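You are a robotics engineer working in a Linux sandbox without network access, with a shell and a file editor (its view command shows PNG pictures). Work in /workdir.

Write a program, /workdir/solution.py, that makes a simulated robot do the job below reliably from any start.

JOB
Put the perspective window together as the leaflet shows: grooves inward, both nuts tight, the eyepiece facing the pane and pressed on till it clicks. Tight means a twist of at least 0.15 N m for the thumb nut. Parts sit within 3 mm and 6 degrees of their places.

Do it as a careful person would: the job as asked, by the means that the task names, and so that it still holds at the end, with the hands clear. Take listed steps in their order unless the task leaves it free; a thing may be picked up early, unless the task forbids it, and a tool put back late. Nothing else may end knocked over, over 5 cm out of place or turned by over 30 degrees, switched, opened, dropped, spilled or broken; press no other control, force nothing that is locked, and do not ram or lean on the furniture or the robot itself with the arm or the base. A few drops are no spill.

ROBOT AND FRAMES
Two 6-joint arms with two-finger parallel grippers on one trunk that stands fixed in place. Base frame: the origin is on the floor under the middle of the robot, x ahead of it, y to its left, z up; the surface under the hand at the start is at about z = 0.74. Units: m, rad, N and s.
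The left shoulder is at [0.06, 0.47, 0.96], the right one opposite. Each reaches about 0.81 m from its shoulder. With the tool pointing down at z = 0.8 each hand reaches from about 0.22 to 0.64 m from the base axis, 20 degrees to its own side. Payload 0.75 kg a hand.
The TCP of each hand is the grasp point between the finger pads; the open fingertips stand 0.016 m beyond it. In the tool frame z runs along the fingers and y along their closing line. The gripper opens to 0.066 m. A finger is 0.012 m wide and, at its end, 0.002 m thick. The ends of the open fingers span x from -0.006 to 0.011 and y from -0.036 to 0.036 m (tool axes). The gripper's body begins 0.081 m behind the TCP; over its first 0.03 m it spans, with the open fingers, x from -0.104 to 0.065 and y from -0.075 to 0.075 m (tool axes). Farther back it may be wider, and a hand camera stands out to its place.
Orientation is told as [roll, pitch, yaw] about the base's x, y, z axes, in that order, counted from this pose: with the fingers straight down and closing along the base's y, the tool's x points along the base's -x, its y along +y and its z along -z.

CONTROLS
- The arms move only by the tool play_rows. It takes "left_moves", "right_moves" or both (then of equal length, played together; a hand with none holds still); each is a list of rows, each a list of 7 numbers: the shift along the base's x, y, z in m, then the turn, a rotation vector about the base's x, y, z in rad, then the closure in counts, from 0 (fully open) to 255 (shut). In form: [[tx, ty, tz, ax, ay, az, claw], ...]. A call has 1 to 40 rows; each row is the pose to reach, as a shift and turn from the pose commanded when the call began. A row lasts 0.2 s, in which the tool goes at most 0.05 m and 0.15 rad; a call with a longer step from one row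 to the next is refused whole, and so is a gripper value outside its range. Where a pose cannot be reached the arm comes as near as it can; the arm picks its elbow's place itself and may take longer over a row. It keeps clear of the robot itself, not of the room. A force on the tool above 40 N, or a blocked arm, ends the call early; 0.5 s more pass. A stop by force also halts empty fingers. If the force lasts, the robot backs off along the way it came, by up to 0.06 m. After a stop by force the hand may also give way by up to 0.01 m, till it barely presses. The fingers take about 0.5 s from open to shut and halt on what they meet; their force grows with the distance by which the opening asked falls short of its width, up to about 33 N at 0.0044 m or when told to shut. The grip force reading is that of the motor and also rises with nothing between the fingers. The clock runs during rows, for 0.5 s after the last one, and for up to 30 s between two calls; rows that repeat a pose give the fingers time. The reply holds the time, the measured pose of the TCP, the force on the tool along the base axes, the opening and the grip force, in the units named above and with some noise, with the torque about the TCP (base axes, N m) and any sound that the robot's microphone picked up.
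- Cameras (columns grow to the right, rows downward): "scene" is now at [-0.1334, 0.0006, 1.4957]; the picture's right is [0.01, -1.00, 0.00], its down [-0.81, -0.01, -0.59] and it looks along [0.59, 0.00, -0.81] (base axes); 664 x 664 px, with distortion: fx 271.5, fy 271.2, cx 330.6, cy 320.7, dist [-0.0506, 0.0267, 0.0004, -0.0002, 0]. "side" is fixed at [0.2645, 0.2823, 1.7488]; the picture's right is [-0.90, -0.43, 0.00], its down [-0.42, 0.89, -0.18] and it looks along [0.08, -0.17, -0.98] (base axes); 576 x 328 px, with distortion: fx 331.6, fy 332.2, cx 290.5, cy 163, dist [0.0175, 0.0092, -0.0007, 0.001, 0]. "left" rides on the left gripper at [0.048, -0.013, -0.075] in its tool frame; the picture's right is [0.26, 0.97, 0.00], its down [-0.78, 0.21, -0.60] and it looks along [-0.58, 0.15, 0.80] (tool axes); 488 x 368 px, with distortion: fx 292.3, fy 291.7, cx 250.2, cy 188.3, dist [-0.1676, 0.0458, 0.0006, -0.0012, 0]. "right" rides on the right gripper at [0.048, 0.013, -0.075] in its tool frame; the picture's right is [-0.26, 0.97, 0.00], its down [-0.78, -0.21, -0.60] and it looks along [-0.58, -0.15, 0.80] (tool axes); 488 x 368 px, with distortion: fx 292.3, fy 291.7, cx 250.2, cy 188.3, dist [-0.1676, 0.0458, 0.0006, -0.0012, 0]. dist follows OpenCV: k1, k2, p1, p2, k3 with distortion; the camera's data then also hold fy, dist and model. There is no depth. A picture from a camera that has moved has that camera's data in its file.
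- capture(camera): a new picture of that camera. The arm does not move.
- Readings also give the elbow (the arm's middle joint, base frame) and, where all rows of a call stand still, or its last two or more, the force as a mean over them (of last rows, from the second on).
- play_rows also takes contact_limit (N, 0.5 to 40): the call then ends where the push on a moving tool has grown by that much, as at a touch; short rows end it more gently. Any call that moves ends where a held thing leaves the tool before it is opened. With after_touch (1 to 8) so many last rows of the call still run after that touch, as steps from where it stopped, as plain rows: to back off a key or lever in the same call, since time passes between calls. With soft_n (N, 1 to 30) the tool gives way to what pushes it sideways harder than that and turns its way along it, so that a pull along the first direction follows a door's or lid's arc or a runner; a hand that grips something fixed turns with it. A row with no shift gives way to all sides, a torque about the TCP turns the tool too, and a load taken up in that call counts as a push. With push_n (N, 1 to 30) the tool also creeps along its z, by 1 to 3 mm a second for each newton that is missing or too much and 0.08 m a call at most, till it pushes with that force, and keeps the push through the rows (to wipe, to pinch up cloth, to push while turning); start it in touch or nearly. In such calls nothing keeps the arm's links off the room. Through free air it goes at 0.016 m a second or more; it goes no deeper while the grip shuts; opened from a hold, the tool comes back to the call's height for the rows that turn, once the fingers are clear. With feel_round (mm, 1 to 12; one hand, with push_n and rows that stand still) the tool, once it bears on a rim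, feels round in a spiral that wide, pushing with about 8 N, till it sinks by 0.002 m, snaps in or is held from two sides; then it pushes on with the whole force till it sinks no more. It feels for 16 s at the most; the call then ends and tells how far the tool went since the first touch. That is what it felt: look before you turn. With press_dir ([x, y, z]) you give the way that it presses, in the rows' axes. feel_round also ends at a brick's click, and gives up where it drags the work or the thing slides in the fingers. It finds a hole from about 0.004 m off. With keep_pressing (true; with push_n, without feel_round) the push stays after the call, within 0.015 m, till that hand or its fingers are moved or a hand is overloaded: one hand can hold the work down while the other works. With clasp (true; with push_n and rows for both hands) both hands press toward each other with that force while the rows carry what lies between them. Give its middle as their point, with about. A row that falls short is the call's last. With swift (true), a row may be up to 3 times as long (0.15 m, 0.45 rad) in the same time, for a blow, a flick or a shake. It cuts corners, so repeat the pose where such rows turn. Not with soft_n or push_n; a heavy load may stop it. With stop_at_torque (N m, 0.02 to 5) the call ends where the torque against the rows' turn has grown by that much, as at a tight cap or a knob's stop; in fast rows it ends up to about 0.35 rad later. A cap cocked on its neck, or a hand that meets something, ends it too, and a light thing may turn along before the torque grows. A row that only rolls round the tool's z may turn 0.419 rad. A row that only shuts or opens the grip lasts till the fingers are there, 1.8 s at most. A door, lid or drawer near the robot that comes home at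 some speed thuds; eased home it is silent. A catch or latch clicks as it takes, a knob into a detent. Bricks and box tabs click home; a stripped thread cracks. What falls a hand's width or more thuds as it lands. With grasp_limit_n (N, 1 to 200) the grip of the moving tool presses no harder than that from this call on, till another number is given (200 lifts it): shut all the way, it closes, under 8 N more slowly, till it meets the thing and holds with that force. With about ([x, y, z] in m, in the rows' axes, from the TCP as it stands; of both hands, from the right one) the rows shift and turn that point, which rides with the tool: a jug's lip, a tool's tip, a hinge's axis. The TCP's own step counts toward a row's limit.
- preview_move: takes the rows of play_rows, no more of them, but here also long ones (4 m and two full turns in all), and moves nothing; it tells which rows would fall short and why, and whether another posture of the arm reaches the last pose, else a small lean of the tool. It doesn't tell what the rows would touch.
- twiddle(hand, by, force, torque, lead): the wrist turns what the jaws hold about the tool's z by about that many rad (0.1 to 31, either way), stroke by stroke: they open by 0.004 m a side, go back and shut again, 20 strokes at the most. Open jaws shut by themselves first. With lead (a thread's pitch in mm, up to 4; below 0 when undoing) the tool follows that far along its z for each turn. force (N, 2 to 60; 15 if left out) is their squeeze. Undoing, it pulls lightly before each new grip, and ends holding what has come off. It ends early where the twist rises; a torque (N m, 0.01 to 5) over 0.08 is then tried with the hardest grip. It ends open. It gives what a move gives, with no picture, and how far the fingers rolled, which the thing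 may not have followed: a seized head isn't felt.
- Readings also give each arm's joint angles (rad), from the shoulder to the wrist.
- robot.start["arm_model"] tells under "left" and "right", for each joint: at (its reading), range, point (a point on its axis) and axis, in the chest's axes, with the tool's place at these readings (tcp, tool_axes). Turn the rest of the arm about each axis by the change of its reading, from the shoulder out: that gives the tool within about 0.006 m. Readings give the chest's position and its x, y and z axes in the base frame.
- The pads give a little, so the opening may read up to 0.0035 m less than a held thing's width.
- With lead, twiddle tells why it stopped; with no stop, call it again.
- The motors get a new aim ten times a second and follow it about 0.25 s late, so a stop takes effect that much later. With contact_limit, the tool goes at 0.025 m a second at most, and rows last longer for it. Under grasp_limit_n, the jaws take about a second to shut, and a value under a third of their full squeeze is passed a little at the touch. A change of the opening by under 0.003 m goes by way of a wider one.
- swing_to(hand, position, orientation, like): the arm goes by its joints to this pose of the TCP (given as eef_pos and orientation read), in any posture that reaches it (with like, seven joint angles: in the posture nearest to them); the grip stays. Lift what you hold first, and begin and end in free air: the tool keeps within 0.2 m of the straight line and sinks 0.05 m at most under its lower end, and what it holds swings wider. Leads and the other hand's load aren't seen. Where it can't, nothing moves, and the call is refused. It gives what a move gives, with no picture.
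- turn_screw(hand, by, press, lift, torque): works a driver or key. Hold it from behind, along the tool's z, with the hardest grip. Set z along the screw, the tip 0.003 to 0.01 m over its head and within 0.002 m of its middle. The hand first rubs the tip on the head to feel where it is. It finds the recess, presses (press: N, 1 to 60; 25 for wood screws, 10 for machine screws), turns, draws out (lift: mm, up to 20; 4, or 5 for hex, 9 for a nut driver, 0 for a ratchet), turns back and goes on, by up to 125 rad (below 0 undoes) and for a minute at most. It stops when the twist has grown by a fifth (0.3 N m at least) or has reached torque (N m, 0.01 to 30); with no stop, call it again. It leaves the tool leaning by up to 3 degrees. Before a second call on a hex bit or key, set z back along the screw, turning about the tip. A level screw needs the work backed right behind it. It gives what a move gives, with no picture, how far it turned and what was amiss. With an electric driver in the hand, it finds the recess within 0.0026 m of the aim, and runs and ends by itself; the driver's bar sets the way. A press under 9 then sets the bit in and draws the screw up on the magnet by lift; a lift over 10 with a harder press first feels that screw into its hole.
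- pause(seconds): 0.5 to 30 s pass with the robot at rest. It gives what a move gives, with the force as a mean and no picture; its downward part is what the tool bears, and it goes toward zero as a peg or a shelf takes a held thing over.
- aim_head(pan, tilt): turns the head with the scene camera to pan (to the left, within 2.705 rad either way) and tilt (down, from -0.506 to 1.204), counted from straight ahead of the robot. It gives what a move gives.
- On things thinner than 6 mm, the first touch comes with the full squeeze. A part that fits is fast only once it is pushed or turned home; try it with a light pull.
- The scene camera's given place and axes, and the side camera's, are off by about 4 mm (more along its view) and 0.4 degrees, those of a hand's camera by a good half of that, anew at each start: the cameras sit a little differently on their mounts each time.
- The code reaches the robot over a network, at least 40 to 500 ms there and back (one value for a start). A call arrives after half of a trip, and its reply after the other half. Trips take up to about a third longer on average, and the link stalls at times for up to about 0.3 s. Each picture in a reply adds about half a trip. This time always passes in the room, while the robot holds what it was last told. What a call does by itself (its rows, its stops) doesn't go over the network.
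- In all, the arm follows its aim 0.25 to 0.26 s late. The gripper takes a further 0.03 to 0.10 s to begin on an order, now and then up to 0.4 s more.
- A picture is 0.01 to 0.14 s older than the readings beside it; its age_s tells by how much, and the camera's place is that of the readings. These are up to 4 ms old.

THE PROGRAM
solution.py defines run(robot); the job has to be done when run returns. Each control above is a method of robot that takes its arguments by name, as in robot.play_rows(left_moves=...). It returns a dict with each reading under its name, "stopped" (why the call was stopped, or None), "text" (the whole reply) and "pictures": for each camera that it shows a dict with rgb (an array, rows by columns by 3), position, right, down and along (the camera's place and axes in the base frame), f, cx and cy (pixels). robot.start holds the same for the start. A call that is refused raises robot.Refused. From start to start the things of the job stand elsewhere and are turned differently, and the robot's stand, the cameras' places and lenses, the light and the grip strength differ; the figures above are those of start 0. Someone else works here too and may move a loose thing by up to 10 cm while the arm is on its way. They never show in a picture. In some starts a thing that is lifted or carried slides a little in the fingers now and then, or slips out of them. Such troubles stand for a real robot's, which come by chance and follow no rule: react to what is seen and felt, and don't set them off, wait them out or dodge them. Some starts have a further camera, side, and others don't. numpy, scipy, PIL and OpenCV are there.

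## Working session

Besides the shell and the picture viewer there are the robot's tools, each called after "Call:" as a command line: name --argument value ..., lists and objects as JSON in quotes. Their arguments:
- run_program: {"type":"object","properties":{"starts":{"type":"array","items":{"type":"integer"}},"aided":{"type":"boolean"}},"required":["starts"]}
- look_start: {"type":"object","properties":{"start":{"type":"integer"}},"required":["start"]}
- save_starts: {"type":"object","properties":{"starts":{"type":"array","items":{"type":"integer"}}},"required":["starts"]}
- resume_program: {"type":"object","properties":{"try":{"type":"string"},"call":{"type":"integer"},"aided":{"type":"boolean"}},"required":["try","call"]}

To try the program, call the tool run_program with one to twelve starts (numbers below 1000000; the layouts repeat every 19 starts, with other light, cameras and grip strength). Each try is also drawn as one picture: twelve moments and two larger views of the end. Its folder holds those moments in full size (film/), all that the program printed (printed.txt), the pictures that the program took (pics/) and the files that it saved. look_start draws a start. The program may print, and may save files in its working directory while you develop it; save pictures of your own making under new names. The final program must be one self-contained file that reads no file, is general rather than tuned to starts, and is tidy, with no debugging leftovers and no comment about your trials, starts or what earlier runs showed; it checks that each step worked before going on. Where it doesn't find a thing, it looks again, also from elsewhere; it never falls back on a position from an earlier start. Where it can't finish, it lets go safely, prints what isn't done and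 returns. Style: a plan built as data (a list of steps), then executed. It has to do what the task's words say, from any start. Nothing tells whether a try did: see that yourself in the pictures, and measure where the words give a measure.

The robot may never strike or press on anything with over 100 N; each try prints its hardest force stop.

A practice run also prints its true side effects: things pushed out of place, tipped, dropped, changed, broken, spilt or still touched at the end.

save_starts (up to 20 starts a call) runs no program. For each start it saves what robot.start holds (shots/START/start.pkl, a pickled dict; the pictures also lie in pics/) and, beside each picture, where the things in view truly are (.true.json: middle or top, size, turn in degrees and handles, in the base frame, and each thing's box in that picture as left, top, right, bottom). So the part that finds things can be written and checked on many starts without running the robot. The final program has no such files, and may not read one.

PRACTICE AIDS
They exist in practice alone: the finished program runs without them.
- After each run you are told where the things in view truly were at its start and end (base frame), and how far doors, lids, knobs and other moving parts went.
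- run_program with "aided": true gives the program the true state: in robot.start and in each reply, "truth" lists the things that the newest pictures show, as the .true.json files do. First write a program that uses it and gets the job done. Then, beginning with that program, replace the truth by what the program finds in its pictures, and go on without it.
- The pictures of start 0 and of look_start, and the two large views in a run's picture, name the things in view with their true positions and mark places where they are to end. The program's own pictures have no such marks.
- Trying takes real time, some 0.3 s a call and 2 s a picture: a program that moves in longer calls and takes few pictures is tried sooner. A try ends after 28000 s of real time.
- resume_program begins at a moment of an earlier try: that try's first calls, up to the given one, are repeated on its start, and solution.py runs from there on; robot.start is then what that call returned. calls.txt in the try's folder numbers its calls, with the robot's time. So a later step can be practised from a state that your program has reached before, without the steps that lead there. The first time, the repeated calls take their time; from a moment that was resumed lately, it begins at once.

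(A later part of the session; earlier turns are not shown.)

```bash
cd /workdir; cat src/09_job.py src/13_plan.py
```

```text
THINGS = ('leaflet', 'base', 'upright holder', 'pane holder', 'rail rest', 'rail', 'upright 1', 'upright 2', 'pane',
          'nut 1', 'nut 2', 'post', 'eyepiece')
KIT = {'upright 1': ('upright holder', flat(0, 0, 0.008, -np.pi / 2)), 'pane': ('pane holder', flat(0, 0, 0.006)),
       'upright 2': ('upright holder', flat(-0.055, 0, 0.008, -np.pi / 2)), 'rail': ('rail rest', flat(0, 0, 0.014))}
GUESSES = {'base': turned(2), 'upright': turned(4), 'post': turned(6, np.pi / 2), 'eyepiece': turned(10, np.pi)}
CREEP = (0.0015, 0.0001, 0.0015, 0.002, 0.025, 0.002)
SLIDE = (0.005, 0.0005, 0.012, 0.015, 0.1, 0.01)
SHOVE = (0.012, 0.012, 0, 0, 0, 0.1)
LOOKOUTS = [(spot, turn) for turn in (0.0, 0.8, -0.8) for spot in
            ((0.52, 0.36), (0.52, 0.08), (0.32, 0.15), (0.33, 0.45), (0.56, -0.12), (0.34, -0.1), (0.5, -0.4))]
PARKED = {'left': (0.3, 0.42, 1.08), 'right': (0.3, -0.42, 1.08)}


class Job:
    def __init__(self, robot):
        self.robot, self.world = robot, World(THINGS)
        self.arms = {side: Arm(self, side) for side in SIDES}
        self.shaken, self.table, self.fitted, self.dismissed = set(), None, {}, []
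        self.done, self.failures, self.upset = set(), Counter(), False
        self.chance, self.setbacks, self.clicks = np.random.default_rng(0), 0, 0
        for name, (holder, m) in KIT.items():
            self.world.put(name, holder, m, (0.001, 0.001, 0.0003, 0.008, 0.008, 0.015))
        self.note(robot.start)
        self.lens_bias, self.views = {}, {side: View(side, robot.start['pictures'][side]) for side in SIDES}
        for side in SIDES:
            tool, given = forward(side, self.world.readings[side]), self.views[side].given
            self.world.mounts[side] = pose(LENS[side], tool[:3, :3].T @ given[:3, :3])
            self.lens_bias[side] = given[:3, 3] - apply(tool, LENS[side])
        for arm in self.arms.values():
            arm.relax()

    def whim(self, shape=None):
        """Chance costs that grow with the failures of a step, so that it is not tried the same way each time."""
        return self.chance.random(shape) * 0.3 * self.setbacks

    def note(self, reply):
        self.reply = reply
        for side in SIDES:
            axes = Rotation.from_euler('xyz', reply[side + '_orientation']).as_matrix() @ FINGERS_DOWN
            self.read(side, pose(reply[side + '_eef_pos'], axes))
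            self.world.widths[side] = reply[side + '_width']

    def read(self, side, tool):
        q = solve(side, tool)
        moved = abs(q - self.world.readings.get(side, q))
        self.world.loosen(side, np.sqrt(np.maximum(moved, moved[:5].max())) * JOINT_DRIFT)
        self.world.readings[side] = q

    def call(self, control, **arguments):
        reply = getattr(self.robot, control)(**arguments)
        self.note(reply)
        self.clicks += 'snap' in str(reply.get('heard'))
        for arm in self.arms.values():
            arm.adrift |= bool(reply['stopped'])
        self.shaken |= {side for side in SIDES if side + '_moves' in arguments or arguments.get('hand') == side}
        return reply

    def picture(self, camera):
        return self.take_in(camera, self.robot.capture(camera=camera)['pictures'][camera])

    def take_in(self, camera, picture):
        view = View(camera, picture)
        if camera in SIDES:
            self.read(camera, pose(-self.lens_bias[camera]) @ view.given @ inv(self.world.mounts[camera]))
        self.world.new_picture()
        return view

    def follow(self, view, thing, share=1.0, closely=False):
        """Matches a thing against a picture and takes that in. A close look also tries its other turns."""
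        world, turns = self.world, GUESSES.get(thing.kind, turned(1))[:None if closely else 1]
        if thing.vague and not closely:
            return None
        if closely and thing.parent is None:
            world.loosen(thing.name, (0.002, 0.002, 0, 0, 0, 0.1 if len(turns) > 4 else 0.01))
        tried = [(world.match(view, thing.name, turn), turn, 0.03 * (k == 0)) for k, turn in enumerate(turns)]
        found, turn, _ = max(tried, key=lambda t: merit(t[0]) + t[2] if t[0] else -1)
        if found and found['spread'] > 5 and thing.parent not in SIDES and (share < 0.55 or found['fit'] < 0.5):
            return None
        if found and thing.parent in SIDES and (found['fit'] < 0.65 or not thing.small):
            found = self.widely(view, thing, found, world.where(thing.parent), SLIDE, 0.72 if thing.small else 0.6)
        elif found and thing.parent is None and not thing.vague and found['fit'] < 0.65 and share > 0.55:
            if found['count'] > 0.55 * len(view.outline(thing.shape, found['pose'], ())[0]):
                found = self.widely(view, thing, found, world.where(thing.name), SHOVE, 0.7, turn)
        if not recognised(found) or found['surprise'] > 14 and thing.name in self.fitted.values():
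            return None
        thing.vague = False
        world.turn(thing.name, turn)
        world.accept(view, thing.name, found)
        return found

    def widely(self, view, thing, found, about, sigma, least, turn=np.eye(4)):
        """A thing may have slid or been shoved; the match that allows for it is taken where it is clearly better."""
        world, cov = self.world, self.world.cov.copy()
        world.unsettle(thing.name, about, sigma)
        moved = world.match(view, thing.name, turn)
        if recognised(moved) and moved['fit'] > max(found['fit'] + 0.08, least):
            print('   MOVED', thing.name, between(inv(world.eye(view)[0]) @ world.where(thing.name) @ turn, moved['pose']) * 1000, round(found['fit'], 2), round(moved['fit'], 2))  # dev
            return moved
        world.cov = cov
        return found

    def chart(self, view):
        chart = Chart(view, self.world.eye(view)[0])
        for side in SIDES:
            balls, own = hand_balls(self.world.widths[side]), side == view.camera
            points = balls[:, None, :3] + balls[:, None, 3:] * np.vstack([np.eye(3), -np.eye(3)])
            parts = np.where(balls[:, 2] < -0.07, 0, np.sign(balls[:, 1]))
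            for part in (1, -1) if own else (1, -1, 0):
                chart.cover(apply(self.world.where(side), points[parts == part].reshape(-1, 3)), 0.003 if own else 0.02)
            elbow, wrist, tool, _ = chain(side, self.arms[side].joints)
            for a, b in () if own else ((SHOULDER[side], elbow), (elbow, wrist), (wrist, apply(tool, -0.12 * UP))):
                chart.cover(np.linspace(a, b, 8), 0.06)
        return chart

    def gone(self, chart, thing):
        """Whether the bare table shows where a thing should be."""
        world = self.world
        if thing.parent in SIDES or thing.kind in ('pane', 'leaflet'):
            return False
        m, jac = world.relative(world.eye(chart.view), world.frame(thing.name))
        blur = np.sqrt(np.trace((jac @ world.cov @ jac.T)[:3, :3]) / 2) + norm(m[:3, 3]) / chart.view.focal[0]
        return chart.bare(apply(world.where(thing.name), thing.core)) > 0.15 + 3 * blur / np.median(np.ptp(thing.core, axis=0))

    def find(self, chart, name):
        """Searches a picture for a missing thing with what rides on it."""
        world, view, thing = self.world, chart.view, self.world.things[name]
        group = [(t, inv(world.where(name)) @ world.where(t.name)) for t in world.things.values() if t is thing or t.parent == name]
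        options, sigma = [], (0.005, 0.005, 0.0002, 0.002, 0.002, 0.06)
        for m, score in chart.search(sorted(group, key=lambda member: member[0] is not thing), self.table):
            world.put(name, None, m, sigma)
            found = world.match(view, name)
            options.append((score + (merit(found) if found else 0), m))
        world.lose(name)
        score, m = max(options, key=lambda option: option[0], default=(0, None))
        if score > (0.7 if view.camera == 'scene' else 0.95 if thing.small else 1.4):
            world.put(name, None, m, sigma)
            thing.vague = thing.kind in ('post', 'eyepiece')
            self.follow(view, thing)
        return [round(float(o[0]), 2) for o in options]  # dev

    def search(self, chart):
        world, covered = self.world, set()
        if self.table is None:
            self.table = chart.patch('table').equations
            world.put('leaflet', None, chart.leaflet(self.table), np.zeros(6))
        for points in self.dismissed:
            chart.cover(points, 0.003)
        for name in world.unfound():
            chart.back = inv(world.eye(chart.view)[0])
            for thing in set(world.known()) - covered:
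                covered.add(thing)
                for box in thing.shape.boxes:
                    chart.cover(apply(world.where(thing.name), list(itertools.product(*zip(*box)))), 0.003)
            self.find(chart, name)

    def look(self, camera, closely=None, overview=False):
        """Takes a picture, follows the known things in it and searches it for the missing ones.

        Gives the matches of those that were recognised. In an overview the large things have to be among them.
        """
        world, view = self.world, self.picture(camera)
        while self.shaken:
            side = self.shaken.pop()
            for thing in world.carried(side):
                world.unsettle(thing.name, world.where(side), CREEP)
        shares = world.in_sight(view)
        plainest = sorted(shares, key=lambda t: (t.parent in SIDES, t.parent is not None, -shares[t] ** 2 * len(t.shape.marks)))
        seen = {t.name: self.follow(view, t, shares[t], t.name == closely) for t in plainest if shares[t] > 0.1}
        seen = {name: found for name, found in seen.items() if found}
        chart, at_work = self.chart(view), not overview and not world.missing()
        gone = [t.name for t in world.known() if chart.reliable and t.name not in seen and self.gone(chart, t)]
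        if overview:
            gone += [t.name for t in shares if t.parent is None and not t.small and shares[t] > 0.7 and t.name not in seen]
        for name in {name if world.root(name) in seen else world.root(name) for name in gone}:
            self.lose(name)
        if gone and at_work:
            raise Trouble('the %s is not where it was' % gone[0])
        if chart.reliable:
            self.search(chart)
        return seen

    def lose(self, name):
        self.world.lose(name)
        self.fitted = {seat: part for seat, part in self.fitted.items() if part != name}

    def survey(self):
        """Looks over the table from the head, sets the hands' cameras by the base, and looks on till nothing is missing."""
        world = self.world
        for side in SIDES:
            self.park(side)
        self.look('scene', overview=True)
        for side in SIDES:
            if world.things['base'].found and not world.carried(side):
                self.park(MATE[side])
                if not any('base' in self.inspect(side, 'base', side, closely=True, afresh=k > 0) for k in range(3)):
                    raise Trouble('the base is not recognised')
                self.inspect(side, 'base', side)
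        for (x, y), turn in LOOKOUTS:
            if not world.missing():
                return
            side, spot = 'left' if y > 0 else 'right', np.array([x, y, TABLE])
            postures = self.viewpoints(side, spot, (0.3, 0.36), [turn])
            postures = postures[forward(side, postures)[:, 2, 3] > TABLE + 0.2]
            if len(postures):
                self.park(MATE[side])
                self.arms[side].travel(forward(side, postures[strain(postures).argmin()]), tail=(0, 0))
                self.look(side)
        if world.missing():
            raise Trouble('cannot find the ' + ' and the '.join(world.missing()))

    def park(self, side):
        if norm(self.arms[side].tool[:3, 3] - PARKED[side]) > 0.06:
            self.arms[side].travel(pose(PARKED[side], tool_axes(0.0)), tail=())

    def go(self, side, target, claw=0):
        """Travels to a pose; the other arm makes way if it has to."""
        goal = solve(side, target)
        if self.world.clearance(side, goal, obstacles=())[0] < 0.015 or self.arms[side].route(goal, detours=0) is None:
            self.park(MATE[side])
        self.arms[side].travel(target, claw)

    def viewpoints(self, side, spot, distances=(0.15, 0.2, 0.26, 0.34), turns=np.arange(-1.5, 1.6, 0.5)):
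        """Postures from which a hand's camera looks at a spot."""
        mount, toward, tools = self.world.mount(side), bearing(spot - SHOULDER[side]), []
        for turn, lean in itertools.product(turns, (-0.3, 0.0, 0.3, 0.6)):
            for axes in (tool_axes(toward + turn, lean), tool_axes(toward + turn + np.pi, -lean - 0.9)):
                ray = axes @ mount[:3, :3] @ [0, -0.2, 1]
                tools += [pose(spot - ray / norm(ray) * far - axes @ mount[:3, 3], axes) for far in distances]
        postures = solve(side, np.array(tools))
        return postures[slack(postures) > 0.03]

    def inspect(self, side, name, against, spot=(0, 0, 0), other=None, closely=False, afresh=False):
        """Looks at a spot of a thing from where that tells most about its pose against a hand or another thing."""
        world, arm = self.world, self.arms[side]
        postures = np.vstack([arm.joints, self.viewpoints(side, apply(world.where(name), spot))])
        postures = postures[world.clearance(side, postures, other=other) > 0.025]
        if afresh:
            postures = postures[norm(postures - arm.joints) > 0.4]
        postures = postures[::1 + len(postures) // 60]
        costs = [np.sqrt(world.foresee(self.views[side], q, name, against) @ [1, 1, 0.3, 0.002, 0.002, 0.002])
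                 * (1 + 0.06 * norm(q - arm.joints)) for q in postures]
        for q in postures[np.argsort(costs)[:8]]:
            there = abs(q - arm.joints).max() < 1e-6
            if there or arm.route(q) is not None:
                if not there:
                    arm.travel(forward(side, q), tail=(0, 0))
                return self.look(side, name if closely else None)
        return {}


# ---------------------------------------------------------------- the steps

def best_carry(job, name, seat):
    """The easiest way to take a part to a seat: cost, hand and hold."""
    world, kind = job.world, SEATS[seat][0]
    costs = np.array([taking_costs(job, name, side) + seating_costs(seat, side, world.where('base')).min(0) for side in SIDES])
    side, hold = np.unravel_index((costs + job.whim(costs.shape)).argmin(), costs.shape)
    return costs.min(), SIDES[side], HANDLING[kind].holds[hold]


def fetch(job, seat):
    """Gets a part for the seat into a hand, by way of the table if it has to."""
    world, kind = job.world, SEATS[seat][0]
    for name in loose_parts(job, kind):
        if world.things[name].parent in SIDES:
            return name
    if not work_costs(job, world.where('base')[None])[0] < 4:
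        stand_base(job)
    name = min(loose_parts(job, kind), key=lambda name: (min(best_carry(job, name, seat)[0], 9), norm(world.where(name)[:2, 3])))
    for fair in (1.8, 3.0, np.inf):
        examine(job, name)
        cost, side, hold = best_carry(job, name, seat)
        print('carry', name, side, round(cost, 2), hold[:3, 2])  # dev
        if cost < (fair if kind in PORTABLE else np.inf):
            pick(job, name, side, hold)
            return name
        if kind not in PORTABLE:
            break
        move_part(job, name, [seat], world.where('base')[None])
    raise Trouble('the %s cannot be taken to its place' % name)


def fit(job, seat):
    kind, place = SEATS[seat]
    if seat not in job.fitted:
        name, how = fetch(job, seat), HANDLING[kind]
        ways = [Fitting(job, name, seat, home, corner) for home in place @ turned(how.turns) for corner in how.corners]
        min(ways, key=lambda way: way.effort() + job.whim()).put_in()


def clear_hands(job):
    for side in SIDES:
        job.park(side)


def draw_back(job):
    """Lifts the hands straight off whatever they are at; fingers that hold no part let go first."""
    world = job.world
    for side, arm in job.arms.items():
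        for thing in world.carried(side):
            if not holding(arm, thing.kind):
                world.lose(thing.name)
        arm.relax()
        load = world.carried(side)
        if not load and arm.tool[2, 3] < TABLE + 0.2 and arm.width > 0.002:
            arm.grip(claw_for(arm.width + 0.012))
        height = TABLE + 0.2 - min([arm.tool[2, 3]] + [world.where(t.name)[2, 3] for t in load])
        if height > 0:
            arm.play([arm.aim_for(arm.lifted(arm.joints, h)) for h in np.arange(0.01, height + 0.01, 0.01)])
        world.loosen(side, 0.4 * JOINT_ERROR)


def recover(job):
    """Draws the hands back from whatever went wrong and finds what has gone missing."""
    draw_back(job)
    for thing in job.world.known():
        if thing.parent is None:
            job.world.loosen(thing.name, (0.003, 0.003, 0, 0, 0, 0.02))
    job.survey()


def let_go(job):
    """Sets down what is still in a hand, on a free spot of the table, and takes the hands away."""
    world = job.world
    draw_back(job)
    for side in SIDES:
        for thing in world.carried(side):
            spots, room = free_spots(job, thing.name, world.where('base')[None])
            places = flat(spots[:, :1], spots[:, 1:2], TABLE, yaw_of(turned(8)))
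            tools = places @ inv(world.where(thing.name)) @ world.where(side)
            costs = reach_costs(side, tools, (0, 0.05)) - 30 * room.clip(0, 0.12)[:, None]
            set_down(job, thing.name, places.reshape(-1, 4, 4)[costs.argmin()])
    clear_hands(job)


@dataclass(frozen=True)
class Step:
    title: str
    action: callable
    seat: str = None


PLAN = [Step('find the parts', Job.survey),
        Step('set the base within reach', stand_base),
        Step('stand the first upright in the base', fit, 'first upright'),
        Step('stand the second upright in the base', fit, 'second upright'),
        Step('slide the pane down the grooves', fit, 'pane'),
        Step('lay the rail over the studs', fit, 'rail'),
        Step('start the first nut', fit, 'first nut'),
        Step('tighten the first nut', tighten, 'first nut'),
        Step('start the second nut', fit, 'second nut'),
        Step('tighten the second nut', tighten, 'second nut'),
        Step('stand the post in the base', fit, 'post'),
        Step('press the eyepiece on', fit, 'eyepiece'),
        Step('take the hands away', clear_hands)]
ATTEMPTS = 7


def pending(job):
    """The steps still to do; a step whose part has left its seat is among them again."""
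    job.done = {step for step in job.done if step.seat is None or step.seat in job.fitted}
    return [step for step in PLAN if step not in job.done]


def attempt(job, step):
    job.setbacks = job.failures[step]
    try:
        if job.upset:
            recover(job)
        job.upset = False
        if step == pending(job)[0]:
            step.action(job, *[step.seat] if step.seat else [])
            job.done.add(step)
    except (Trouble, job.robot.Refused) as trouble:
        print('%s: %s' % (step.title, trouble))
        job.upset = True
        job.failures[step] += 1


def run(robot):
    job = Job(robot)
    while pending(job) and job.failures[pending(job)[0]] < ATTEMPTS:
        attempt(job, pending(job)[0])
    if not pending(job):
        print('The perspective window is put together.')
        return
    print('Not done: %s.' % '; '.join(step.title for step in pending(job)))
    try:
        let_go(job)
    except (Trouble, robot.Refused) as trouble:
        print('The hands are not clear: %s' % trouble)
```

```bash
cd /workdir; cat src/12_layout.py src/04_parts.py
```

```text
# ---------------------------------------------------------------- making room and bringing things within reach

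BASE_HALF = np.array([0.105, 0.078])
TIP = 0.016 * UP  # the fingertips, in the tool's frame
SQUEEZE = 5.0


def slide(start, ends, shares):
    """Poses of the base (share, end) on its straight way over the table."""
    shares = np.reshape(shares, (-1, 1))
    x, y = (start[i, 3] + shares * (ends[..., i, 3] - start[i, 3]) for i in (0, 1))
    return flat(x, y, TABLE, yaw_of(start) + shares * wrap(yaw_of(ends) - yaw_of(start)))


def base_gaps(bases, points):
    """Distance of each point from the base's outline, for each pose of the base."""
    local = (points[:, :2] - bases[..., None, :2, 3]) @ bases[..., :2, :2]
    return norm((abs(local) - BASE_HALF).clip(0))


def footprint(world, name):
    points = apply(world.where(name), world.things[name].shape.skin(0.02))
    return np.unique(points[:, :2].round(2), axis=0)


def strangers(job):
    """What stands on the table apart from the base."""
    return [t for t in job.world.known() if job.world.root(t.name) != 'base' and t.parent not in SIDES]


def taking_costs(job, name, side):
    thing = job.world.things[name]
    if thing.parent in SIDES:
        return np.zeros(len(HANDLING[thing.kind].holds))
    return standing_costs(thing.kind, side, job.world.where(name), job.world.obstacles([name]))


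def movable(job):
    """The small parts that a hand could take out of the way."""
    return [t for t in strangers(job) if t.kind in PORTABLE and min(taking_costs(job, t.name, side).min() for side in SIDES) < 3]


def work_costs(job, bases):
    """How hard the remaining steps are with the base at each pose."""
    total = np.zeros(len(bases))
    for seat in sorted(set(SEATS) - set(job.fitted), key=lambda seat: SEATS[seat][0] != 'nut'):
        kind, some, options = SEATS[seat][0], total < 6, []
        for side in SIDES:
            taking = np.min([taking_costs(job, name, side) for name in loose_parts(job, kind)], 0)
            taking = np.minimum(taking, 0.5) if kind in PORTABLE else taking
            if kind == 'nut':
                options.append(turning_costs(seat, side, bases[some]) + taking.min())
            elif np.isfinite(taking).any():
                options.append((seating_costs(seat, side, bases[some]) + taking).min((1, 2)))
        total[some] += np.min(options, 0) if options else np.inf
    return total


def overhang(job, bases):
    return -inset(job.table, apply_each(bases, grid((-1, 2, 2), (-1, 2, 2), (0, 1)) * [*BASE_HALF, 0])).min(-1)


def choose_stand(job):
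    """Where the base should stand, or None if it stands well enough."""
    world, now = job.world, job.world.where('base')
    x, y, yaw = grid((0.3, 0.54, 0.02), (-0.2, 0.21, 0.025), (0, 6.2, np.pi / 12)).T
    bases = flat(x, y, TABLE, yaw)
    swing = abs(wrap(yaw - yaw_of(now)))
    costs = 0.7 + 3 * norm(bases[:, :2, 3] - now[:2, 3]) + 0.3 * swing + 0.4 * (swing > 1.3)
    costs += np.where(overhang(job, bases) > 0.012, np.inf, 20 * (overhang(job, bases) + 0.02).clip(0))
    small = movable(job)
    for thing in strangers(job):
        some, points = np.isfinite(costs), footprint(world, thing.name)
        gaps = base_gaps(slide(now, bases[some], np.linspace(0.15, 1, 6)), points).min((0, 2))
        if thing in small:
            costs[some] += 0.5 * (gaps < 0.035)
        else:
            least = min(0.02, base_gaps(now, points).min() - 0.003)
            costs[some] += np.where(gaps < least, np.inf, 20 * (0.04 - gaps).clip(0))
    some = np.isfinite(costs)
    bases = np.concatenate([[now], bases[some]])
    costs = np.r_[200 * max(overhang(job, now) - 0.018, 0), costs[some]]
    costs += work_costs(job, np.concatenate([[now], pose((0.008, 0, 0)) @ bases[1:]]))
    if not np.isfinite(costs.min()):
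        raise Trouble('there is no place for the base from which the parts are within reach')
    print('stand', costs[0], costs.min(), bases[costs.argmin()][:2, 3] * 1000, np.degrees(yaw_of(bases[costs.argmin()])))  # dev
    return bases[costs.argmin()] if costs.argmin() else None


@dataclass
class Pinch:
    """How the shut fingers of one hand bear on an edge of the base."""
    side: str
    line: np.ndarray  # a frame on the base, whose y axis runs out through both fingertips
    reach: float  # where on that axis the edge is
    swivel: float
    lean: float

    def tools(self, bases, gap):
        tools = bases @ self.line @ pose((0, self.reach + np.sign(self.reach) * gap, 0.011))
        tools[..., :3, :3] = tool_axes(bearing(tools[..., :3, 3] - SHOULDER[self.side]) + self.swivel, self.lean)
        return tools @ pose(-TIP)


def choose_pinch(job, goal):
    """How two hands can slide the base toward a goal: the pose reached and the two pinches."""
    world, now, options = job.world, job.world.where('base'), []
    others = world.obstacles(['base'] + [t.name for t in movable(job)])

    def cost(pinch, way):
        tools = pinch.tools(way, 0.01)
        gap = hand_gaps(raised(tools, 0.01), 0, [(shape, raised(m, 0.01)) for shape, m in others]).min()
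        if gap < 0.003 or hand_gaps(raised(tools[:1], 0.01), 0, [(SHAPES['base'], raised(now, 0.01))]) < -0.003:
            return np.inf
        return reach_costs(pinch.side, tools, (0, 0.05)).max() + abs(pinch.lean - 0.35) + 0.3 * abs(pinch.swivel) + 40 * max(0.01 - gap, 0)

    for share, k, offset in itertools.product((1, 0.8, 0.6, 0.45, 0.3), range(4), (0, 0.55, -0.55)):
        way, line = slide(now, goal, np.linspace(0, share, 5))[:, 0], turned(4)[k] @ pose((offset * BASE_HALF[k % 2], 0, 0))
        slant = 1 - (way @ line)[:, 1, 1].min()
        total = 3 * (1 - share) + slant + 0.4 * abs(offset)
        if slant < 0.7 and total < min([option[0] for option in options], default=np.inf):
            pinches = [min((Pinch(side, line, sign * BASE_HALF[1 - k % 2], swivel, lean) for swivel in (0, 0.6, -0.6)
                            for lean in (0.15, 0.35, 0.55, 0.75)), key=lambda pinch: cost(pinch, way))
                       for side, sign in zip(SIDES, (1, -1))]
            left, right = (solve(pinch.side, pinch.tools(way[::2], 0)) for pinch in pinches)
            if all(world.clearance('left', a, 0, obstacles=(), other=[b]) > -0.005 for a, b in zip(left, right)):
                options.append((total + sum(cost(pinch, way) for pinch in pinches), way[-1], pinches))
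    if not np.isfinite(min([option[0] for option in options], default=np.inf)):
        raise Trouble('the hands cannot get at the base to move it')
    return min(options, key=lambda option: option[0])[1:]


def slide_base(job, end, pinches):
    """Pinches the base between the shut fingers of both hands and slides it over the table."""
    world, line, forces = job.world, pinches[0].line, dict.fromkeys(SIDES, FREE)

    def both(legs):
        """Leads both hands through legs of (pose of the base, gap, squeeze, rows)."""
        moves = {}
        for p in pinches:
            arm = job.arms[p.side]
            own = [(p.tools(m, gap), -np.sign(p.reach) * squeeze * (m @ line)[:3, 1], rows) for m, gap, squeeze, rows in legs]
            aims = arm.lead(own, TIP, forces[p.side])
            moves[p.side + '_moves'], forces[p.side] = arm.rows(aims + aims[-1:]), own[-1][1]
        if job.call('play_rows', **moves)['stopped']:
            raise Trouble('the hands were stopped at the base')

    def felt():
        """Where the base is by the fingertips, and by how much they are too close for holding it."""
        left, right = (apply(job.arms[side].tool, TIP) for side in SIDES)
        middle = flat(*(left + right)[:2] / 2, TABLE, bearing(left - right) - np.pi / 2)
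        return middle @ inv(line), 2 * pinches[0].reach - norm(left - right)

    for p in pinches:
        job.arms[p.side].travel(raised(p.tools(world.where('base'), 0.012), 0.05))
    if not [side for side in SIDES if 'base' in job.look(side)] and 'base' not in job.look('scene'):
        raise Trouble('the base is not recognised from above')
    now = world.where('base')
    for p in pinches:
        job.arms[p.side].grip(255)
        job.arms[p.side].glide(raised(p.tools(now, 0.01), 0.003))
        job.arms[p.side].settle(p.tools(now, 0.01), 0.003, tries=2)
        if job.arms[p.side].tool[2, 3] > p.tools(now, 0.01)[2, 3] + 0.007:
            raise Trouble('the fingers do not get down beside the base')
    world.loosen('base', (0.008, 0.008, 0, 0, 0, 0.08))
    both([(now, 0.002, 0, 4), (now, 0, SQUEEZE, 8)])
    for _ in range(4):
        now, short = felt()
        miss = between(now, end)
        print('   felt', now[:2, 3] * 1000, round(np.degrees(yaw_of(now))), miss[[0, 1, 5]] * 1000, round(short * 1000, 1), np.array([apply(a.tool, TIP)[2] for a in job.arms.values()]) * 1000, job.reply['left_force'], job.reply['right_force'])  # dev
        far = norm(miss[:2]) + 0.1 * abs(miss[5])
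        if far < 0.007 or short > 0.012:
            break
        # The base trails behind the hands, so they aim a little beyond.
        shares = np.arange(0.007, far + 0.014, 0.007)[:20] / far
        both([(m, 0, SQUEEZE, 1) for m in slide(now, end, shares)[:, 0]])
    now = felt()[0]
    world.put('base', None, now, (0.008, 0.008, 0.0002, 0.002, 0.002, 0.08))
    both([(now, 0, 0, 6), (now, 0.012, 0, 3), (raised(now, 0.05), 0.015, 0, 5)])
    for side in SIDES:
        job.park(side)
    if 'base' not in job.look('scene', overview=True) or world.missing():
        job.survey()


def free_spots(job, name, bases, avoid=()):
    """Spots on the table that are clear of everything but a part itself, and the room round each."""
    spots = grid((0.2, 0.62, 0.025), (-0.5, 0.51, 0.025), (TABLE, 1))
    others = np.vstack([*avoid, *(footprint(job.world, t.name) for t in strangers(job) if t.name != name)])
    room = np.minimum(cdist(spots[:, :2], others).min(1), base_gaps(bases, spots).min(0))
    free = (room > 0.05) & (inset(job.table, spots) > 0.035)
    return spots[free], room[free]


def move_part(job, name, seats, bases, avoid=()):
    """Sets a small part down where it is out of the way of the base and easy to take to one of the seats."""
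    world, kind = job.world, job.world.things[name].kind
    spots, room = free_spots(job, name, bases, avoid)
    places = flat(spots[:, :1], spots[:, 1:2], TABLE, np.arange(0, 6.2, np.pi / 4))
    base = 0.5 * norm(spots - world.where(name)[:3, 3]) + 8 * (0.09 - room).clip(0)
    taking = {side: taking_costs(job, name, side) for side in SIDES}
    later = {side: np.min([seating_costs(seat, side, bases[-1]).min(0) for seat in seats], 0) for side in SIDES}
    reach = {side: 0.5 * reach_costs(side, places[:, :, None] @ HANDLING[kind].holds, (0, hover_height(kind))) for side in SIDES}
    onward = np.min([reach[side] + np.minimum(later[side], 1.5 + later[side].min()) for side in SIDES], (0, 3)).clip(0, 6)
    costs = np.array([reach[side] + 2 * taking[side] + (base[:, None] + onward)[..., None] for side in SIDES])
    obstacles = world.obstacles([name])
    for k in np.argsort(costs, None)[:300]:
        s, spot, turn, hold = np.unravel_index(k, costs.shape)
        tool = places[spot, turn] @ HANDLING[kind].holds[hold]
        if np.isfinite(costs.flat[k]) and hand_gaps(tool[None], HANDLING[kind].gape, obstacles)[0] > -0.001:
            print('move', name, SIDES[s], places[spot, turn][:2, 3] * 1000, costs.flat[k], onward[spot, turn])  # dev
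            pick(job, name, SIDES[s], HANDLING[kind].holds[hold])
            return set_down(job, name, places[spot, turn])
    raise Trouble('there is no way to move the %s' % name)


def examine(job, name):
    """A close look at a part from the nearer hand; what only seemed to be that part is dismissed."""
    world, thing = job.world, job.world.things[name]
    for side in sorted(SIDES, key=lambda side: norm(world.where(name)[:3, 3] - SHOULDER[side])):
        job.park(MATE[side])
        seen = job.inspect(side, name, side, (0, 0, HANDLING[thing.kind].height), closely=True)
        if name in seen or thing.parent in seen:
            return
    if thing.vague:
        job.dismissed.append(apply(world.where(name), thing.core))
    world.lose(name)
    raise Trouble('the %s is not recognised from close by' % name)


def stand_base(job):
    """Brings the base to where the hands can do the remaining steps."""
    world = job.world
    for _ in range(8):
        goal = choose_stand(job)
        if goal is None:
            return
        end, pinches = choose_pinch(job, goal)
        way = slide(world.where('base'), goal, np.linspace(0, 1, 10))[:, 0]
        tips = np.concatenate([p.tools(slide(way[0], end, np.linspace(0, 1, 8))[:, 0], gap) for p in pinches for gap in (0, 0.02)])
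        for thing in movable(job):
            m = world.where(thing.name)
            if base_gaps(way[1:], m[None, :3, 3]).min() < 0.04 or hand_gaps(raised(tips, 0.03), 0, [(thing.shape, raised(m, 0.03))]).min() < 0.015:
                examine(job, thing.name)
                seats = [seat for seat in SEATS if SEATS[seat][0] == thing.kind and seat not in job.fitted]
                move_part(job, thing.name, seats, way, apply_each(tips, np.outer((0.016, -0.04), UP))[..., :2])
        for side in SIDES:
            job.park(side)
        slide_base(job, end, pinches)
    raise Trouble('the base does not get to where it is needed')


BASE_TOP, MORTISE_X, MORTISE_Y, SIGHT_Y = 0.022, 0.076, 0.048, -0.052
TENON, UPRIGHT_TOP, STUD_TOP, STUD_X = 0.014, 0.134, 0.155, -0.003
STUD_SPREAD = MORTISE_X - STUD_X
PANE_HEIGHT, RAIL_THICK, NUT_HEIGHT, POST_TOP, PIN_TOP = 0.119, 0.010, 0.014, 0.048, 0.058


def base_shape():
    s = Shape().box(span(0.105), span(0.078), (0, BASE_TOP))
    s.rect(span(0.008), span(0.040), BASE_TOP + 0.0002, dark=-1)
    s.rect(span(0.00525), span(0.00525, SIGHT_Y), BASE_TOP, 0.0015, 1)
    for x in span(MORTISE_X):
        s.rect(span(0.00675, x), span(0.00675, MORTISE_Y), BASE_TOP, 0.0015, 1)
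    return s


def upright_shape():
    """The groove is in the face toward +x."""
    s = Shape().block(span(0.01), span(0.01), (TENON, UPRIGHT_TOP)).box(span(0.0065), span(0.0065), (0, TENON), 0.002)
    s.rect(span(0.01), span(0.01), TENON, 0.002)
    top = ((0.01, 0.004), (0.01, 0.01), (-0.01, 0.01), (-0.01, -0.01), (0.01, -0.01), (0.01, -0.004), (0.003, -0.004), (0.003, 0.004))
    s.loop([(x, y, UPRIGHT_TOP) for x, y in top], 0.0015)
    for sign in (1, -1):
        s.line((0.01, sign * 0.0023, TENON), (0.01, sign * 0.0023, UPRIGHT_TOP - 0.008), darker=(0, -sign, 0))
        for x in span(0.01):
            s.line((x, sign * 0.01, TENON), (x, sign * 0.01, UPRIGHT_TOP))
    return s.rod((STUD_X, 0, UPRIGHT_TOP), 0.0029, STUD_TOP - UPRIGHT_TOP, count=10, rims=(1,))


def pane_shape():
    s = Shape(0.006).box(span(0.0725), span(0.002), (0, PANE_HEIGHT))
    for k in range(-3, 4):
        s.bar((0.02 * k, 0, 0.001), (0.02 * k, 0, PANE_HEIGHT - 0.001), (0.0006, 0.0021, 0))
    for z in PANE_HEIGHT / 2 + 0.02 * np.arange(-2, 3):
        s.bar((-0.07, 0, z), (0.07, 0, z), (0, 0.0021, 0.0006))
    return s


def rail_shape():
    s = Shape().box(span(0.092), span(0.01), (0, RAIL_THICK), 0.0025)
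    for x in span(MORTISE_X - STUD_X):
        s.ring((x, 0, RAIL_THICK), 0.00375, count=14, dark=1)
    return s


def rest_shape():
    s = Shape().box(span(0.07), span(0.022), (0, 0.004))
    for x in span(0.05):
        s.box(span(0.005, x), span(0.022), (0.004, 0.014))
    return s


def post_shape():
    s = Shape(0.0015).box(span(0.008), span(0.008), (TENON, POST_TOP)).box(span(0.005), span(0.005), (0, TENON))
    return s.rod((0, 0, POST_TOP), 0.004, 0.009, count=16)


def eyepiece_shape():
    """The disc faces along y."""
    return Shape().rod((0, 0, 0), 0.009, 0.013, count=30).rod((0, -0.003, 0.026), 0.014, 0.006, axis=1, count=44)


def nut_shape():
    s = Shape().rod((0, 0, 0.004), 0.0125, NUT_HEIGHT - 0.004, count=44).block(span(0.006), span(0.006), (0, 0.004))
    return s.ring((0, 0, NUT_HEIGHT), 0.003, count=14, dark=1)


def leaflet_shape():
    """A board that leans back from its foot toward +y."""
    s = Shape()
    for k in range(9):
        s.block(span(0.21), (0.015 * k, 0.015 * k + 0.02), (0.03 * k, 0.03 * k + 0.03))
    return s


SHAPES = {'leaflet': leaflet_shape(), 'base': base_shape(), 'upright': upright_shape(), 'pane': pane_shape(), 'rail': rail_shape(),
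          'nut': nut_shape(), 'post': post_shape(), 'eyepiece': eyepiece_shape(), 'rail rest': rest_shape(),
          'upright holder': Shape().box(span(0.08), span(0.04), (0, 0.022)).rect(span(0.00675, 0.055), span(0.00675), 0.022, 0.0015, 1),
          'pane holder': Shape().box(span(0.085), span(0.04), (0, 0.026))}


def finger_shape(sign):
    s = Shape()
    for sections in ((((-0.0055, 0.0075), (0, 0.003), 0.0165), ((-0.021, 0.02), (0.003, 0.024), -0.036)),
                     (((-0.02, 0.023), (0.004, 0.028), -0.034), ((-0.024, 0.027), (0.007, 0.031), -0.043),
                      ((-0.024, 0.021), (0.003, 0.031), -0.072))):
        s.hull([(x, sign * y, z) for xs, ys, z in sections for x in xs for y in ys])
    return s


FINGERS = {sign: finger_shape(sign) for sign in (1, -1)}
PALM = (Shape().block(span(0.024), span(0.079), (-0.098, -0.072)).block((-0.11, -0.02), span(0.032), (-0.14, -0.088))
        .block(span(0.03), span(0.03), (-0.23, -0.098)).block((0.02, 0.06), span(0.026), (-0.096, -0.074)))
TRUNK = Shape().block((-0.3, 0.182), span(0.6), (0.78, 0.832))
for middle in span(0.47):
    TRUNK.block(span(0.085, 0.06), span(0.085, middle), (0.832, 0.93))


def hand_shapes(width, whole):
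    """What of a hand can cover things in a picture, with poses in the tool's frame."""
    return [(shape, pose((0, sign * width / 2, 0))) for sign, shape in FINGERS.items()] + [(PALM, np.eye(4))] * whole


def hand_balls(width):
    """Balls that fill a hand: rows of centre and radius in the tool's frame."""
    balls = [(x, y, -0.085, 0.017) for x in span(0.012) for y in np.linspace(-0.066, 0.066, 7)]
    balls += [(0.048, y, -0.085, 0.015) for y in span(0.013)] + [(-0.082, y, -0.11, 0.028) for y in span(0.012)]
    balls += [(-0.045, 0, -0.122, 0.03), (0, 0, -0.122, 0.032), (0, 0, -0.16, 0.036)]
    for z, half, thick in ((0.015, 0.007, 0.003), (0.007, 0.007, 0.006), (-0.002, 0.008, 0.009), (-0.014, 0.01, 0.014),
                           (-0.028, 0.013, 0.022), (-0.043, 0.014, 0.03), (-0.06, 0.011, 0.03)):
        balls += [(x, y, z, thick / 2) for x in span(half, 0.002) for y in span((width + thick) / 2)]
    return np.array(balls)
```

```bash
cd /workdir; cat src/06_world.py src/08_search.py
```

```text
# ---------------------------------------------------------------- what is known

SMALL = 0.02
JOINT_ERROR = np.array([0.018, 0.012, 0.016, 0.035, 0.04, 0.045])
JOINT_DRIFT = np.array([0.0004, 0.0006, 0.0008, 0.001, 0.001, 0.001])  # as the arm moves by one rad


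class Thing:
    """A part or fixture. It rides on its parent: None (the room), a hand's name or another thing."""

    def __init__(self, name):
        self.name, self.kind = name, name.rstrip(' 12')
        self.shape = SHAPES[self.kind]
        self.core = self.shape.core(80)
        self.small = norm(self.core[:, :2]).max() < SMALL and self.kind != 'upright'
        self.parent, self.anchor, self.found = None, np.eye(4), False
        self.vague = False  # found by its colour, with its turn still unknown


class World:
    """Kalman filter over joint offsets, camera mounts and the poses of things."""

    def __init__(self, things):
        self.things = {name: Thing(name) for name in things}
        keys = ['left', 'right', 'left lens', 'right lens', 'scene lens', 'shake', *self.things]
        self.slot = {key: slice(6 * i, 6 * i + 6) for i, key in enumerate(keys)}
        self.x, self.cov = np.zeros(6 * len(keys)), np.zeros((6 * len(keys),) * 2)
        self.readings, self.widths, self.mounts = {}, {}, {}
        for side in SIDES:
            self.forget(side, JOINT_ERROR)
            self.forget(side + ' lens', (0.0018, 0.0018, 0.003, 0.004, 0.004, 0.004))
        self.forget('scene lens', (0.004, 0.004, 0.008, 0.007, 0.007, 0.007))

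    def forget(self, key, sigma):
        s = self.slot[key]
        self.x[s] = self.cov[s, :] = self.cov[:, s] = 0
        self.loosen(key, sigma)

    def loosen(self, key, sigma):
        s = self.slot[key]
        self.cov[s, s] += np.diag(np.square(sigma))

    def unsettle(self, name, about, sigma):
        """A thing may have shifted and turned by sigma, in the axes and about the origin of a pose in the room."""
        s, lever = self.slot[name], adjoint(inv(self.where(name)) @ about)
        self.cov[s, s] += lever @ np.diag(np.square(sigma)) @ lever.T

    def offsets(self, side):
        return self.x[self.slot[side]]

    def frame(self, key):
        """Pose of a hand or thing in the room, and its twist per unit of each unknown."""
        if key is None:
            return np.eye(4), np.zeros((6, len(self.x)))
        if key in SIDES:
            q = self.readings[key] + self.offsets(key)
            jac = np.zeros((6, len(self.x)))
            jac[:, self.slot[key]] = joint_twists(key, q)
            return forward(key, q), jac
        thing = self.things[key]
        return self.extend(*self.frame(thing.parent), thing.anchor, key)

    def extend(self, m, jac, anchor, key):
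        m = m @ anchor @ nudge(self.x[self.slot[key]])
        jac[:, self.slot[key]] += adjoint(m)
        return m, jac

    def root(self, name):
        parent = self.things[name].parent
        return self.root(parent) if parent in self.things else name

    def known(self):
        return [t for t in self.things.values() if self.things[self.root(t.name)].found]

    def unfound(self):
        return [t.name for t in self.things.values() if t.parent is None and not t.found]

    def missing(self):
        """The things that are not found but needed, which an emptied holder is not."""
        laden = {t.parent for t in self.things.values()}
        return [name for name in self.unfound() if name in laden or not name.endswith(('holder', 'rest'))]

    def lose(self, name):
        self.things[name].parent, self.things[name].found = None, False

    def where(self, key):
        return self.frame(key)[0]

    def eye(self, view):
        if view.camera in SIDES:
            lens = self.extend(*self.frame(view.camera), self.mounts[view.camera], view.camera + ' lens')
        else:
            lens = self.extend(*self.frame(None), view.given, 'scene lens')
        return self.extend(*lens, np.eye(4), 'shake')

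    def mount(self, side):
        return self.mounts[side] @ nudge(self.x[self.slot[side + ' lens']])

    @staticmethod
    def relative(a, b):
        return inv(a[0]) @ b[0], adjoint(inv(b[0])) @ (b[1] - a[1])

    def doubt(self, a, b):
        """Standard deviations of b's pose relative to a, in b's axes."""
        jac = self.relative(self.frame(a), self.frame(b))[1]
        return np.sqrt(np.diag(jac @ self.cov @ jac.T))

    def put(self, name, parent, m, sigma):
        """Starts afresh with a thing at pose m on its parent."""
        thing = self.things[name]
        thing.parent, thing.anchor, thing.found = parent, m, True
        self.forget(name, sigma)

    def hand_over(self, name, parent):
        """The thing stays where it is but rides on another parent from now on."""
        m, jac = self.relative(self.frame(parent), self.frame(name))
        s, change = self.slot[name], np.eye(len(self.x))
        change[s] = jac
        self.cov = change @ self.cov @ change.T
        self.things[name].parent, self.things[name].anchor, self.x[s] = parent, m, 0

    def fuse(self, model, measured, info, pull=0.0):
        """Takes in a measured relative pose; model() gives the predicted one and its rates."""
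        before = self.x.copy()
        for _ in range(3):
            m, jac = model()
            gain = self.cov @ jac.T @ np.linalg.inv(np.eye(6) + info @ jac @ self.cov @ jac.T)
            self.x = before + gain @ (pull + info @ (between(m, measured) + jac @ (self.x - before)))
        self.cov = self.cov - gain @ info @ jac @ self.cov
        self.cov = (self.cov + self.cov.T) / 2

    def constrain(self, parent, name, m, sigma):
        """Takes in that a thing lies at m from its parent, as far as sigma says."""
        self.fuse(lambda: self.relative(self.frame(parent), self.frame(name)), m, np.diag(1 / np.square(sigma)))

    def blockers(self, view, but=None, things=True):
        back = inv(self.eye(view)[0])
        found = [(t.shape, back @ self.where(t.name), -0.0002) for t in self.known() if things and t.name != but]
        for side in SIDES:
            tool = back @ self.where(side)
            found += [(shape, tool @ m, 0.001) for shape, m in hand_shapes(self.widths[side], side != view.camera)]
        return found

    def in_sight(self, view):
        """For each known thing, the share of it that a picture shows past the hands."""
        back, hands = inv(self.eye(view)[0]), self.blockers(view, things=False)
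        return {t: view.shows(apply(back @ self.where(t.name), t.core), hands).mean() for t in self.known() if t.kind != 'leaflet'}

    def match(self, view, name, turn=np.eye(4)):
        m, jac = self.relative(self.eye(view), self.frame(name))
        jac = adjoint(inv(turn)) @ jac
        cov = jac @ self.cov @ jac.T + np.diag([1e-9] * 3 + [1e-7] * 3)
        return view.locate(self.things[name].shape, m @ turn, cov, self.blockers(view, name))

    def turn(self, name, turn):
        """Takes a thing's frame to be turned, and keeps what is known about its place."""
        thing, s, change = self.things[name], self.slot[name], np.eye(len(self.x))
        thing.anchor, self.x[s], change[s, s] = thing.anchor @ nudge(self.x[s]) @ turn, 0, adjoint(inv(turn))
        self.cov = change @ self.cov @ change.T

    def accept(self, view, name, found):
        self.fuse(lambda: self.relative(self.eye(view), self.frame(name)), found['pose'], found['info'], found['pull'])

    def foresee(self, view, q, name, against):
        """The variances of a thing's pose against another after a picture from the posture q."""
        side, now = view.camera, self.readings[view.camera]
        wanted = self.relative(self.frame(against), self.frame(name))[1]
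        self.readings[side], cov, keys = q - self.offsets(side), self.cov.copy(), {name, against} & set(self.things)
        for key in keys:
            cov[self.slot[key], self.slot[key]] += np.diag([0.002] * 3 + [0.02] * 3) ** 2
        for key in keys:
            m, jac = self.relative(self.eye(view), self.frame(key))
            points, normals = view.outline(self.things[key].shape, m, self.blockers(view, key), 3)
            if len(points) > 10:
                rows = np.einsum('ni,nij->nj', normals[:, :2], view.rates(m, points)[1])
                info = rows.T @ rows / (0.25 + len(rows) / 120)
                cov = cov - cov @ jac.T @ np.linalg.solve(np.eye(6) + info @ jac @ cov @ jac.T, info @ jac @ cov)
        self.readings[side] = now
        return np.diag(wanted @ cov @ wanted.T)

    def new_picture(self):
        self.forget('shake', (0.0002, 0.0002, 0.0003, 0.001, 0.001, 0.0007))
        for name in self.things:
            self.loosen(name, (0.0001, 0.0001, 0.00003, 0.0003, 0.0003, 0.001))

    # Room to move

    def carried(self, side):
        return [t for t in self.things.values() if t.parent == side]

    def body(self, side, postures, width, load=()):
        """Centres (posture, ball, xyz) and radii of the balls that fill an arm and its load."""
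        elbow, wrist, tool, _ = chain(side, postures)
        balls = np.vstack([hand_balls(width)] + [np.c_[points, 0 * points[:, 0]] for points in load])
        hand = apply_each(tool, balls[:, :3])
        fore = np.linspace(wrist, elbow, 7, axis=1)
        return np.hstack([hand, fore]), np.r_[balls[:, 3], np.full(7, 0.045)]

    def load(self, side):
        back = inv(self.where(side))
        return [apply(back @ self.where(t.name), t.shape.skin()) for t in self.carried(side)]

    def obstacles(self, ignore=()):
        things = [t for t in self.known() if t.name not in ignore and t.parent not in SIDES]
        return [(TRUNK, np.eye(4))] + [(t.shape, self.where(t.name)) for t in things]

    def clearance(self, side, postures, width=None, load=None, obstacles=None, other=None):
        """For each posture, the least gap between the arm with its load and anything else.

        `other` holds the postures of the other arm to keep away from; its present one if left out.
        """
        width = self.widths[side] if width is None else width
        centres, radii = self.body(side, np.reshape(postures, (-1, 6)), width, self.load(side) if load is None else load)
        gaps = centres[..., 2] - TABLE
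        low, high = centres.min((0, 1)), centres.max((0, 1))
        for shape, m in self.obstacles() if obstacles is None else obstacles:
            if norm(np.maximum(low - m[:3, 3], m[:3, 3] - high).clip(0)) < np.abs(shape.boxes).max() * 1.8 + 0.08:
                gaps = np.minimum(gaps, shape.distance(apply(inv(m), centres)))
        gaps = (gaps - radii).min(1)
        mate = MATE[side]
        for q in [self.readings[mate] + self.offsets(mate)] if other is None else other:
            theirs, sizes = self.body(mate, [q], self.widths[mate], self.load(mate))
            apart = cdist(centres.reshape(-1, 3), theirs[0]) - sizes
            gaps = np.minimum(gaps, (apart.min(1).reshape(len(centres), -1) - radii).min(1) - 0.02)
        return gaps


# ---------------------------------------------------------------- finding things by their colours

# Log red and blue against green, and log brightness, all counted from the table's.
PALETTE = {'table': [(0, 0, 0.15), (0, 0, -0.15), (0.04, 0, -0.35), (0.08, -0.02, -0.55)],
           'pale': [(0.25, -0.16, 0), (0.36, -0.2, 0.2), (0.4, -0.27, -0.05), (0.45, -0.35, -0.35),
                    (0.47, -0.52, -0.55), (0.55, -0.6, -0.9)],
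           'red': [(0.52, -0.2, -0.1), (0.58, -0.25, -0.35), (0.66, -0.3, -0.65), (0.75, -0.35, -1.0)],
           'brass': [(0.13, -0.15, 0.45), (0.12, -0.35, 0.55), (0.27, -0.6, 0.3), (0.28, -0.65, -0.2), (0.38, -0.9, 0),
                     (0.45, -1.1, -0.5), (0.5, -1.0, -0.9)],
           'dark': [(0.2, 0.05, -0.85), (0.35, 0.08, -1.1), (0.3, 0.08, -1.5), (0.5, 0.05, -1.6)],
           'glass': [(0.1, 0.1, -0.05), (0.17, 0.1, -0.35), (0.28, 0.05, -0.3)],
           'white': [(0.16, 0.1, 0.7), (0.18, 0.08, 0.4)]}
MATERIAL = {'base': 'red', 'rail': 'red', 'nut': 'brass', 'eyepiece': 'dark', 'pane': 'glass'}
REGION = ((0.12, 0.9), (-0.75, 0.75))


def inset(outline, points):
    """How far points lie inside an outline of half planes."""
    return -(points[..., :2] @ outline[:, :2].T + outline[:, 2]).max(-1)


class Chart:
    """A picture sorted into materials. What is accounted for gets covered up."""

    def __init__(self, view, eye):
        self.view, self.back = view, inv(eye)
        logs = np.log(cv2.GaussianBlur(view.rgb.astype(np.float32), (0, 0), 0.6) + 8)
        tones = np.dstack([logs[..., 0] - logs[..., 1], logs[..., 2] - logs[..., 1], logs.mean(2)])
        self.open = np.pad(np.ones(np.subtract(tones.shape[:2], 2), np.uint8), 1)
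        at = self.at(grid((0.3, 0.7, 0.006), (-0.55, 0.55, 0.006), (TABLE, 1)))
        samples = tones[at][self.open[at] > 0]
        samples = samples[(samples[:, 0] < -0.06) & (samples[:, 2] > 4)]
        self.reliable = len(samples) > 100
        scale = np.float32([1 / 0.055, 1 / 0.1, 1 / 0.25])
        tones = (tones - (np.median(samples, 0) if self.reliable else 0)) * scale
        apart = [np.min([cv2.transform((tones - np.float32(shade) * scale) ** 2, np.ones((1, 3))) for shade in shades], 0)
                 for shades in PALETTE.values()]
        nearest = np.argmin(apart + [np.full_like(apart[0], 12)], 0)
        self.shows = {material: nearest == k for k, material in enumerate(PALETTE)}
        top = cv2.findNonZero(cv2.morphologyEx(self.shows['table'].astype(np.uint8), cv2.MORPH_OPEN, np.ones((7, 7))))
        if top is not None:
            self.open *= cv2.fillConvexPoly(np.zeros_like(self.open), cv2.convexHull(top), 1)

    def at(self, points):
        uv = np.clip(self.view.pixels(apply(self.back, points)) + 0.5, 0, self.view.size - 1).astype(int)
        return uv[..., 1], uv[..., 0]

    def cover(self, points, margin):
        """Covers the convex hull of some points."""
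        points = apply(self.back, points)
        points = points[points[:, 2] > 0.005]
        if len(points) > 2:
            hull = cv2.convexHull(np.clip(self.view.pixels(points), -3000, 3000).round().astype(np.int32))
            cv2.fillConvexPoly(self.open, hull, 0)
            cv2.polylines(self.open, [hull], True, 0, 1 + int(2 * margin * self.view.focal[0] / points[:, 2].mean()))

    def patch(self, material, within=None):
        """The convex hull of the largest patch of a material, as if it lay in the table's plane."""
        points = grid((*REGION[0], 0.004), (*REGION[1], 0.004), (TABLE, 1))
        shown = self.shows[material][self.at(points)] & (within is None or inset(within, points) > 0.02)
        shown = shown.reshape(len(set(points[:, 1])), -1).astype(np.uint8)
        count, patches, stats, _ = cv2.connectedComponentsWithStats(cv2.morphologyEx(shown, cv2.MORPH_OPEN, np.ones((3, 3))))
        if count < 2:
            raise Trouble('nothing %s is in sight' % material)
        return ConvexHull(points[patches.ravel() == 1 + stats[1:, cv2.CC_STAT_AREA].argmax(), :2])

    def leaflet(self, table):
        """The leaflet stands on the long near side of the white patch."""
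        hull = self.patch('white', table)
        corners = hull.points[hull.vertices]
        sides = np.roll(corners, -1, 0) - corners
        along = sides[np.argmax(-sides[:, 1] - 2 * abs(sides[:, 0]))]
        local = corners @ spin(2, bearing(along))[:2, :2]
        foot = local[local[:, 1] < local[:, 1].min() + 0.03]
        return flat(0, 0, TABLE, bearing(along)) @ pose(((foot[:, 0].min() + foot[:, 0].max()) / 2, foot[:, 1].min(), 0))

    def bare(self, points):
        """Of the points in plain sight, the share that shows the bare table."""
        at = self.at(points)
        return np.sum(self.open[at] * self.shows['table'][at]) / max(self.open[at].sum(), len(points) / 2)

    def gain(self, things):
        right = np.any([self.shows[MATERIAL.get(t.kind, 'pale')] for t in things], 0)
        return np.select([right, self.shows['table']], [1, -1], -0.2).astype(np.float32) * self.open

    def search(self, group, table):
        """Poses on the table in which a group of (thing, pose) shows its colours, with their scores, the best first."""
        probes = [(self.gain([t for t, _ in group]), apply(group[0][1], group[0][0].core))]
        probes += [(self.gain([t]), apply(m, t.core[:40])) for t, m in group[1:]]
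        core = probes[0][1]
        size = norm(core[:, :2]).max()
        ring = Shape.spokes(2, 16) * (size + 0.006 + core[:, 2].max() / 2) + core.mean(0)

        def score(poses):
            fill = np.hstack([gain[self.at(apply_each(poses, points))] for gain, points in probes]).mean(1)
            around = self.at(apply_each(poses, ring))
            return fill - np.mean(probes[0][0][around] > 0, 1) - np.clip(0.5 - self.shows['table'][around].mean(1), 0, 1)

        step, swing = (0.004, 1.57) if size < SMALL else (0.009, 0.2)
        places = grid((*REGION[0], step), (*REGION[1], step), (TABLE, 1))
        places = places[inset(table, places) > -0.012]
        near = sum(np.sum(gain[self.at(places[:, None] + points[:10] * (0.5, 0.5, 1))] > 0, 1) for gain, points in probes)
        places = places[np.argsort(-near)[:300]]
        poses = flat(places[:, :1], places[:, 1:2], TABLE, np.arange(0, 6.25, swing)).reshape(-1, 4, 4)
        scores, found = score(poses), []
        x, y, yaw = grid(*[(-1, 1.1, 1 / 3)] * 3).T
        while len(found) < 4 and scores.max() > max([0.1] + [s - 0.3 for _, s in found]):
            best = poses[scores.argmax()]
            scores[(norm(poses[:, :2, 3] - best[:2, 3]) < 0.02 + size / 3) & (size * abs(wrap(yaw_of(poses) - yaw_of(best))) < 0.06)] = -1
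            fine = score(best @ flat(x * step, y * step, 0, yaw * min(swing, 0.2)))
            top = fine > fine.max() - 0.03
            found.append((best @ flat(x[top].mean() * step, y[top].mean() * step, 0, yaw[top].mean() * min(swing, 0.2)), fine.max()))
        return found
```

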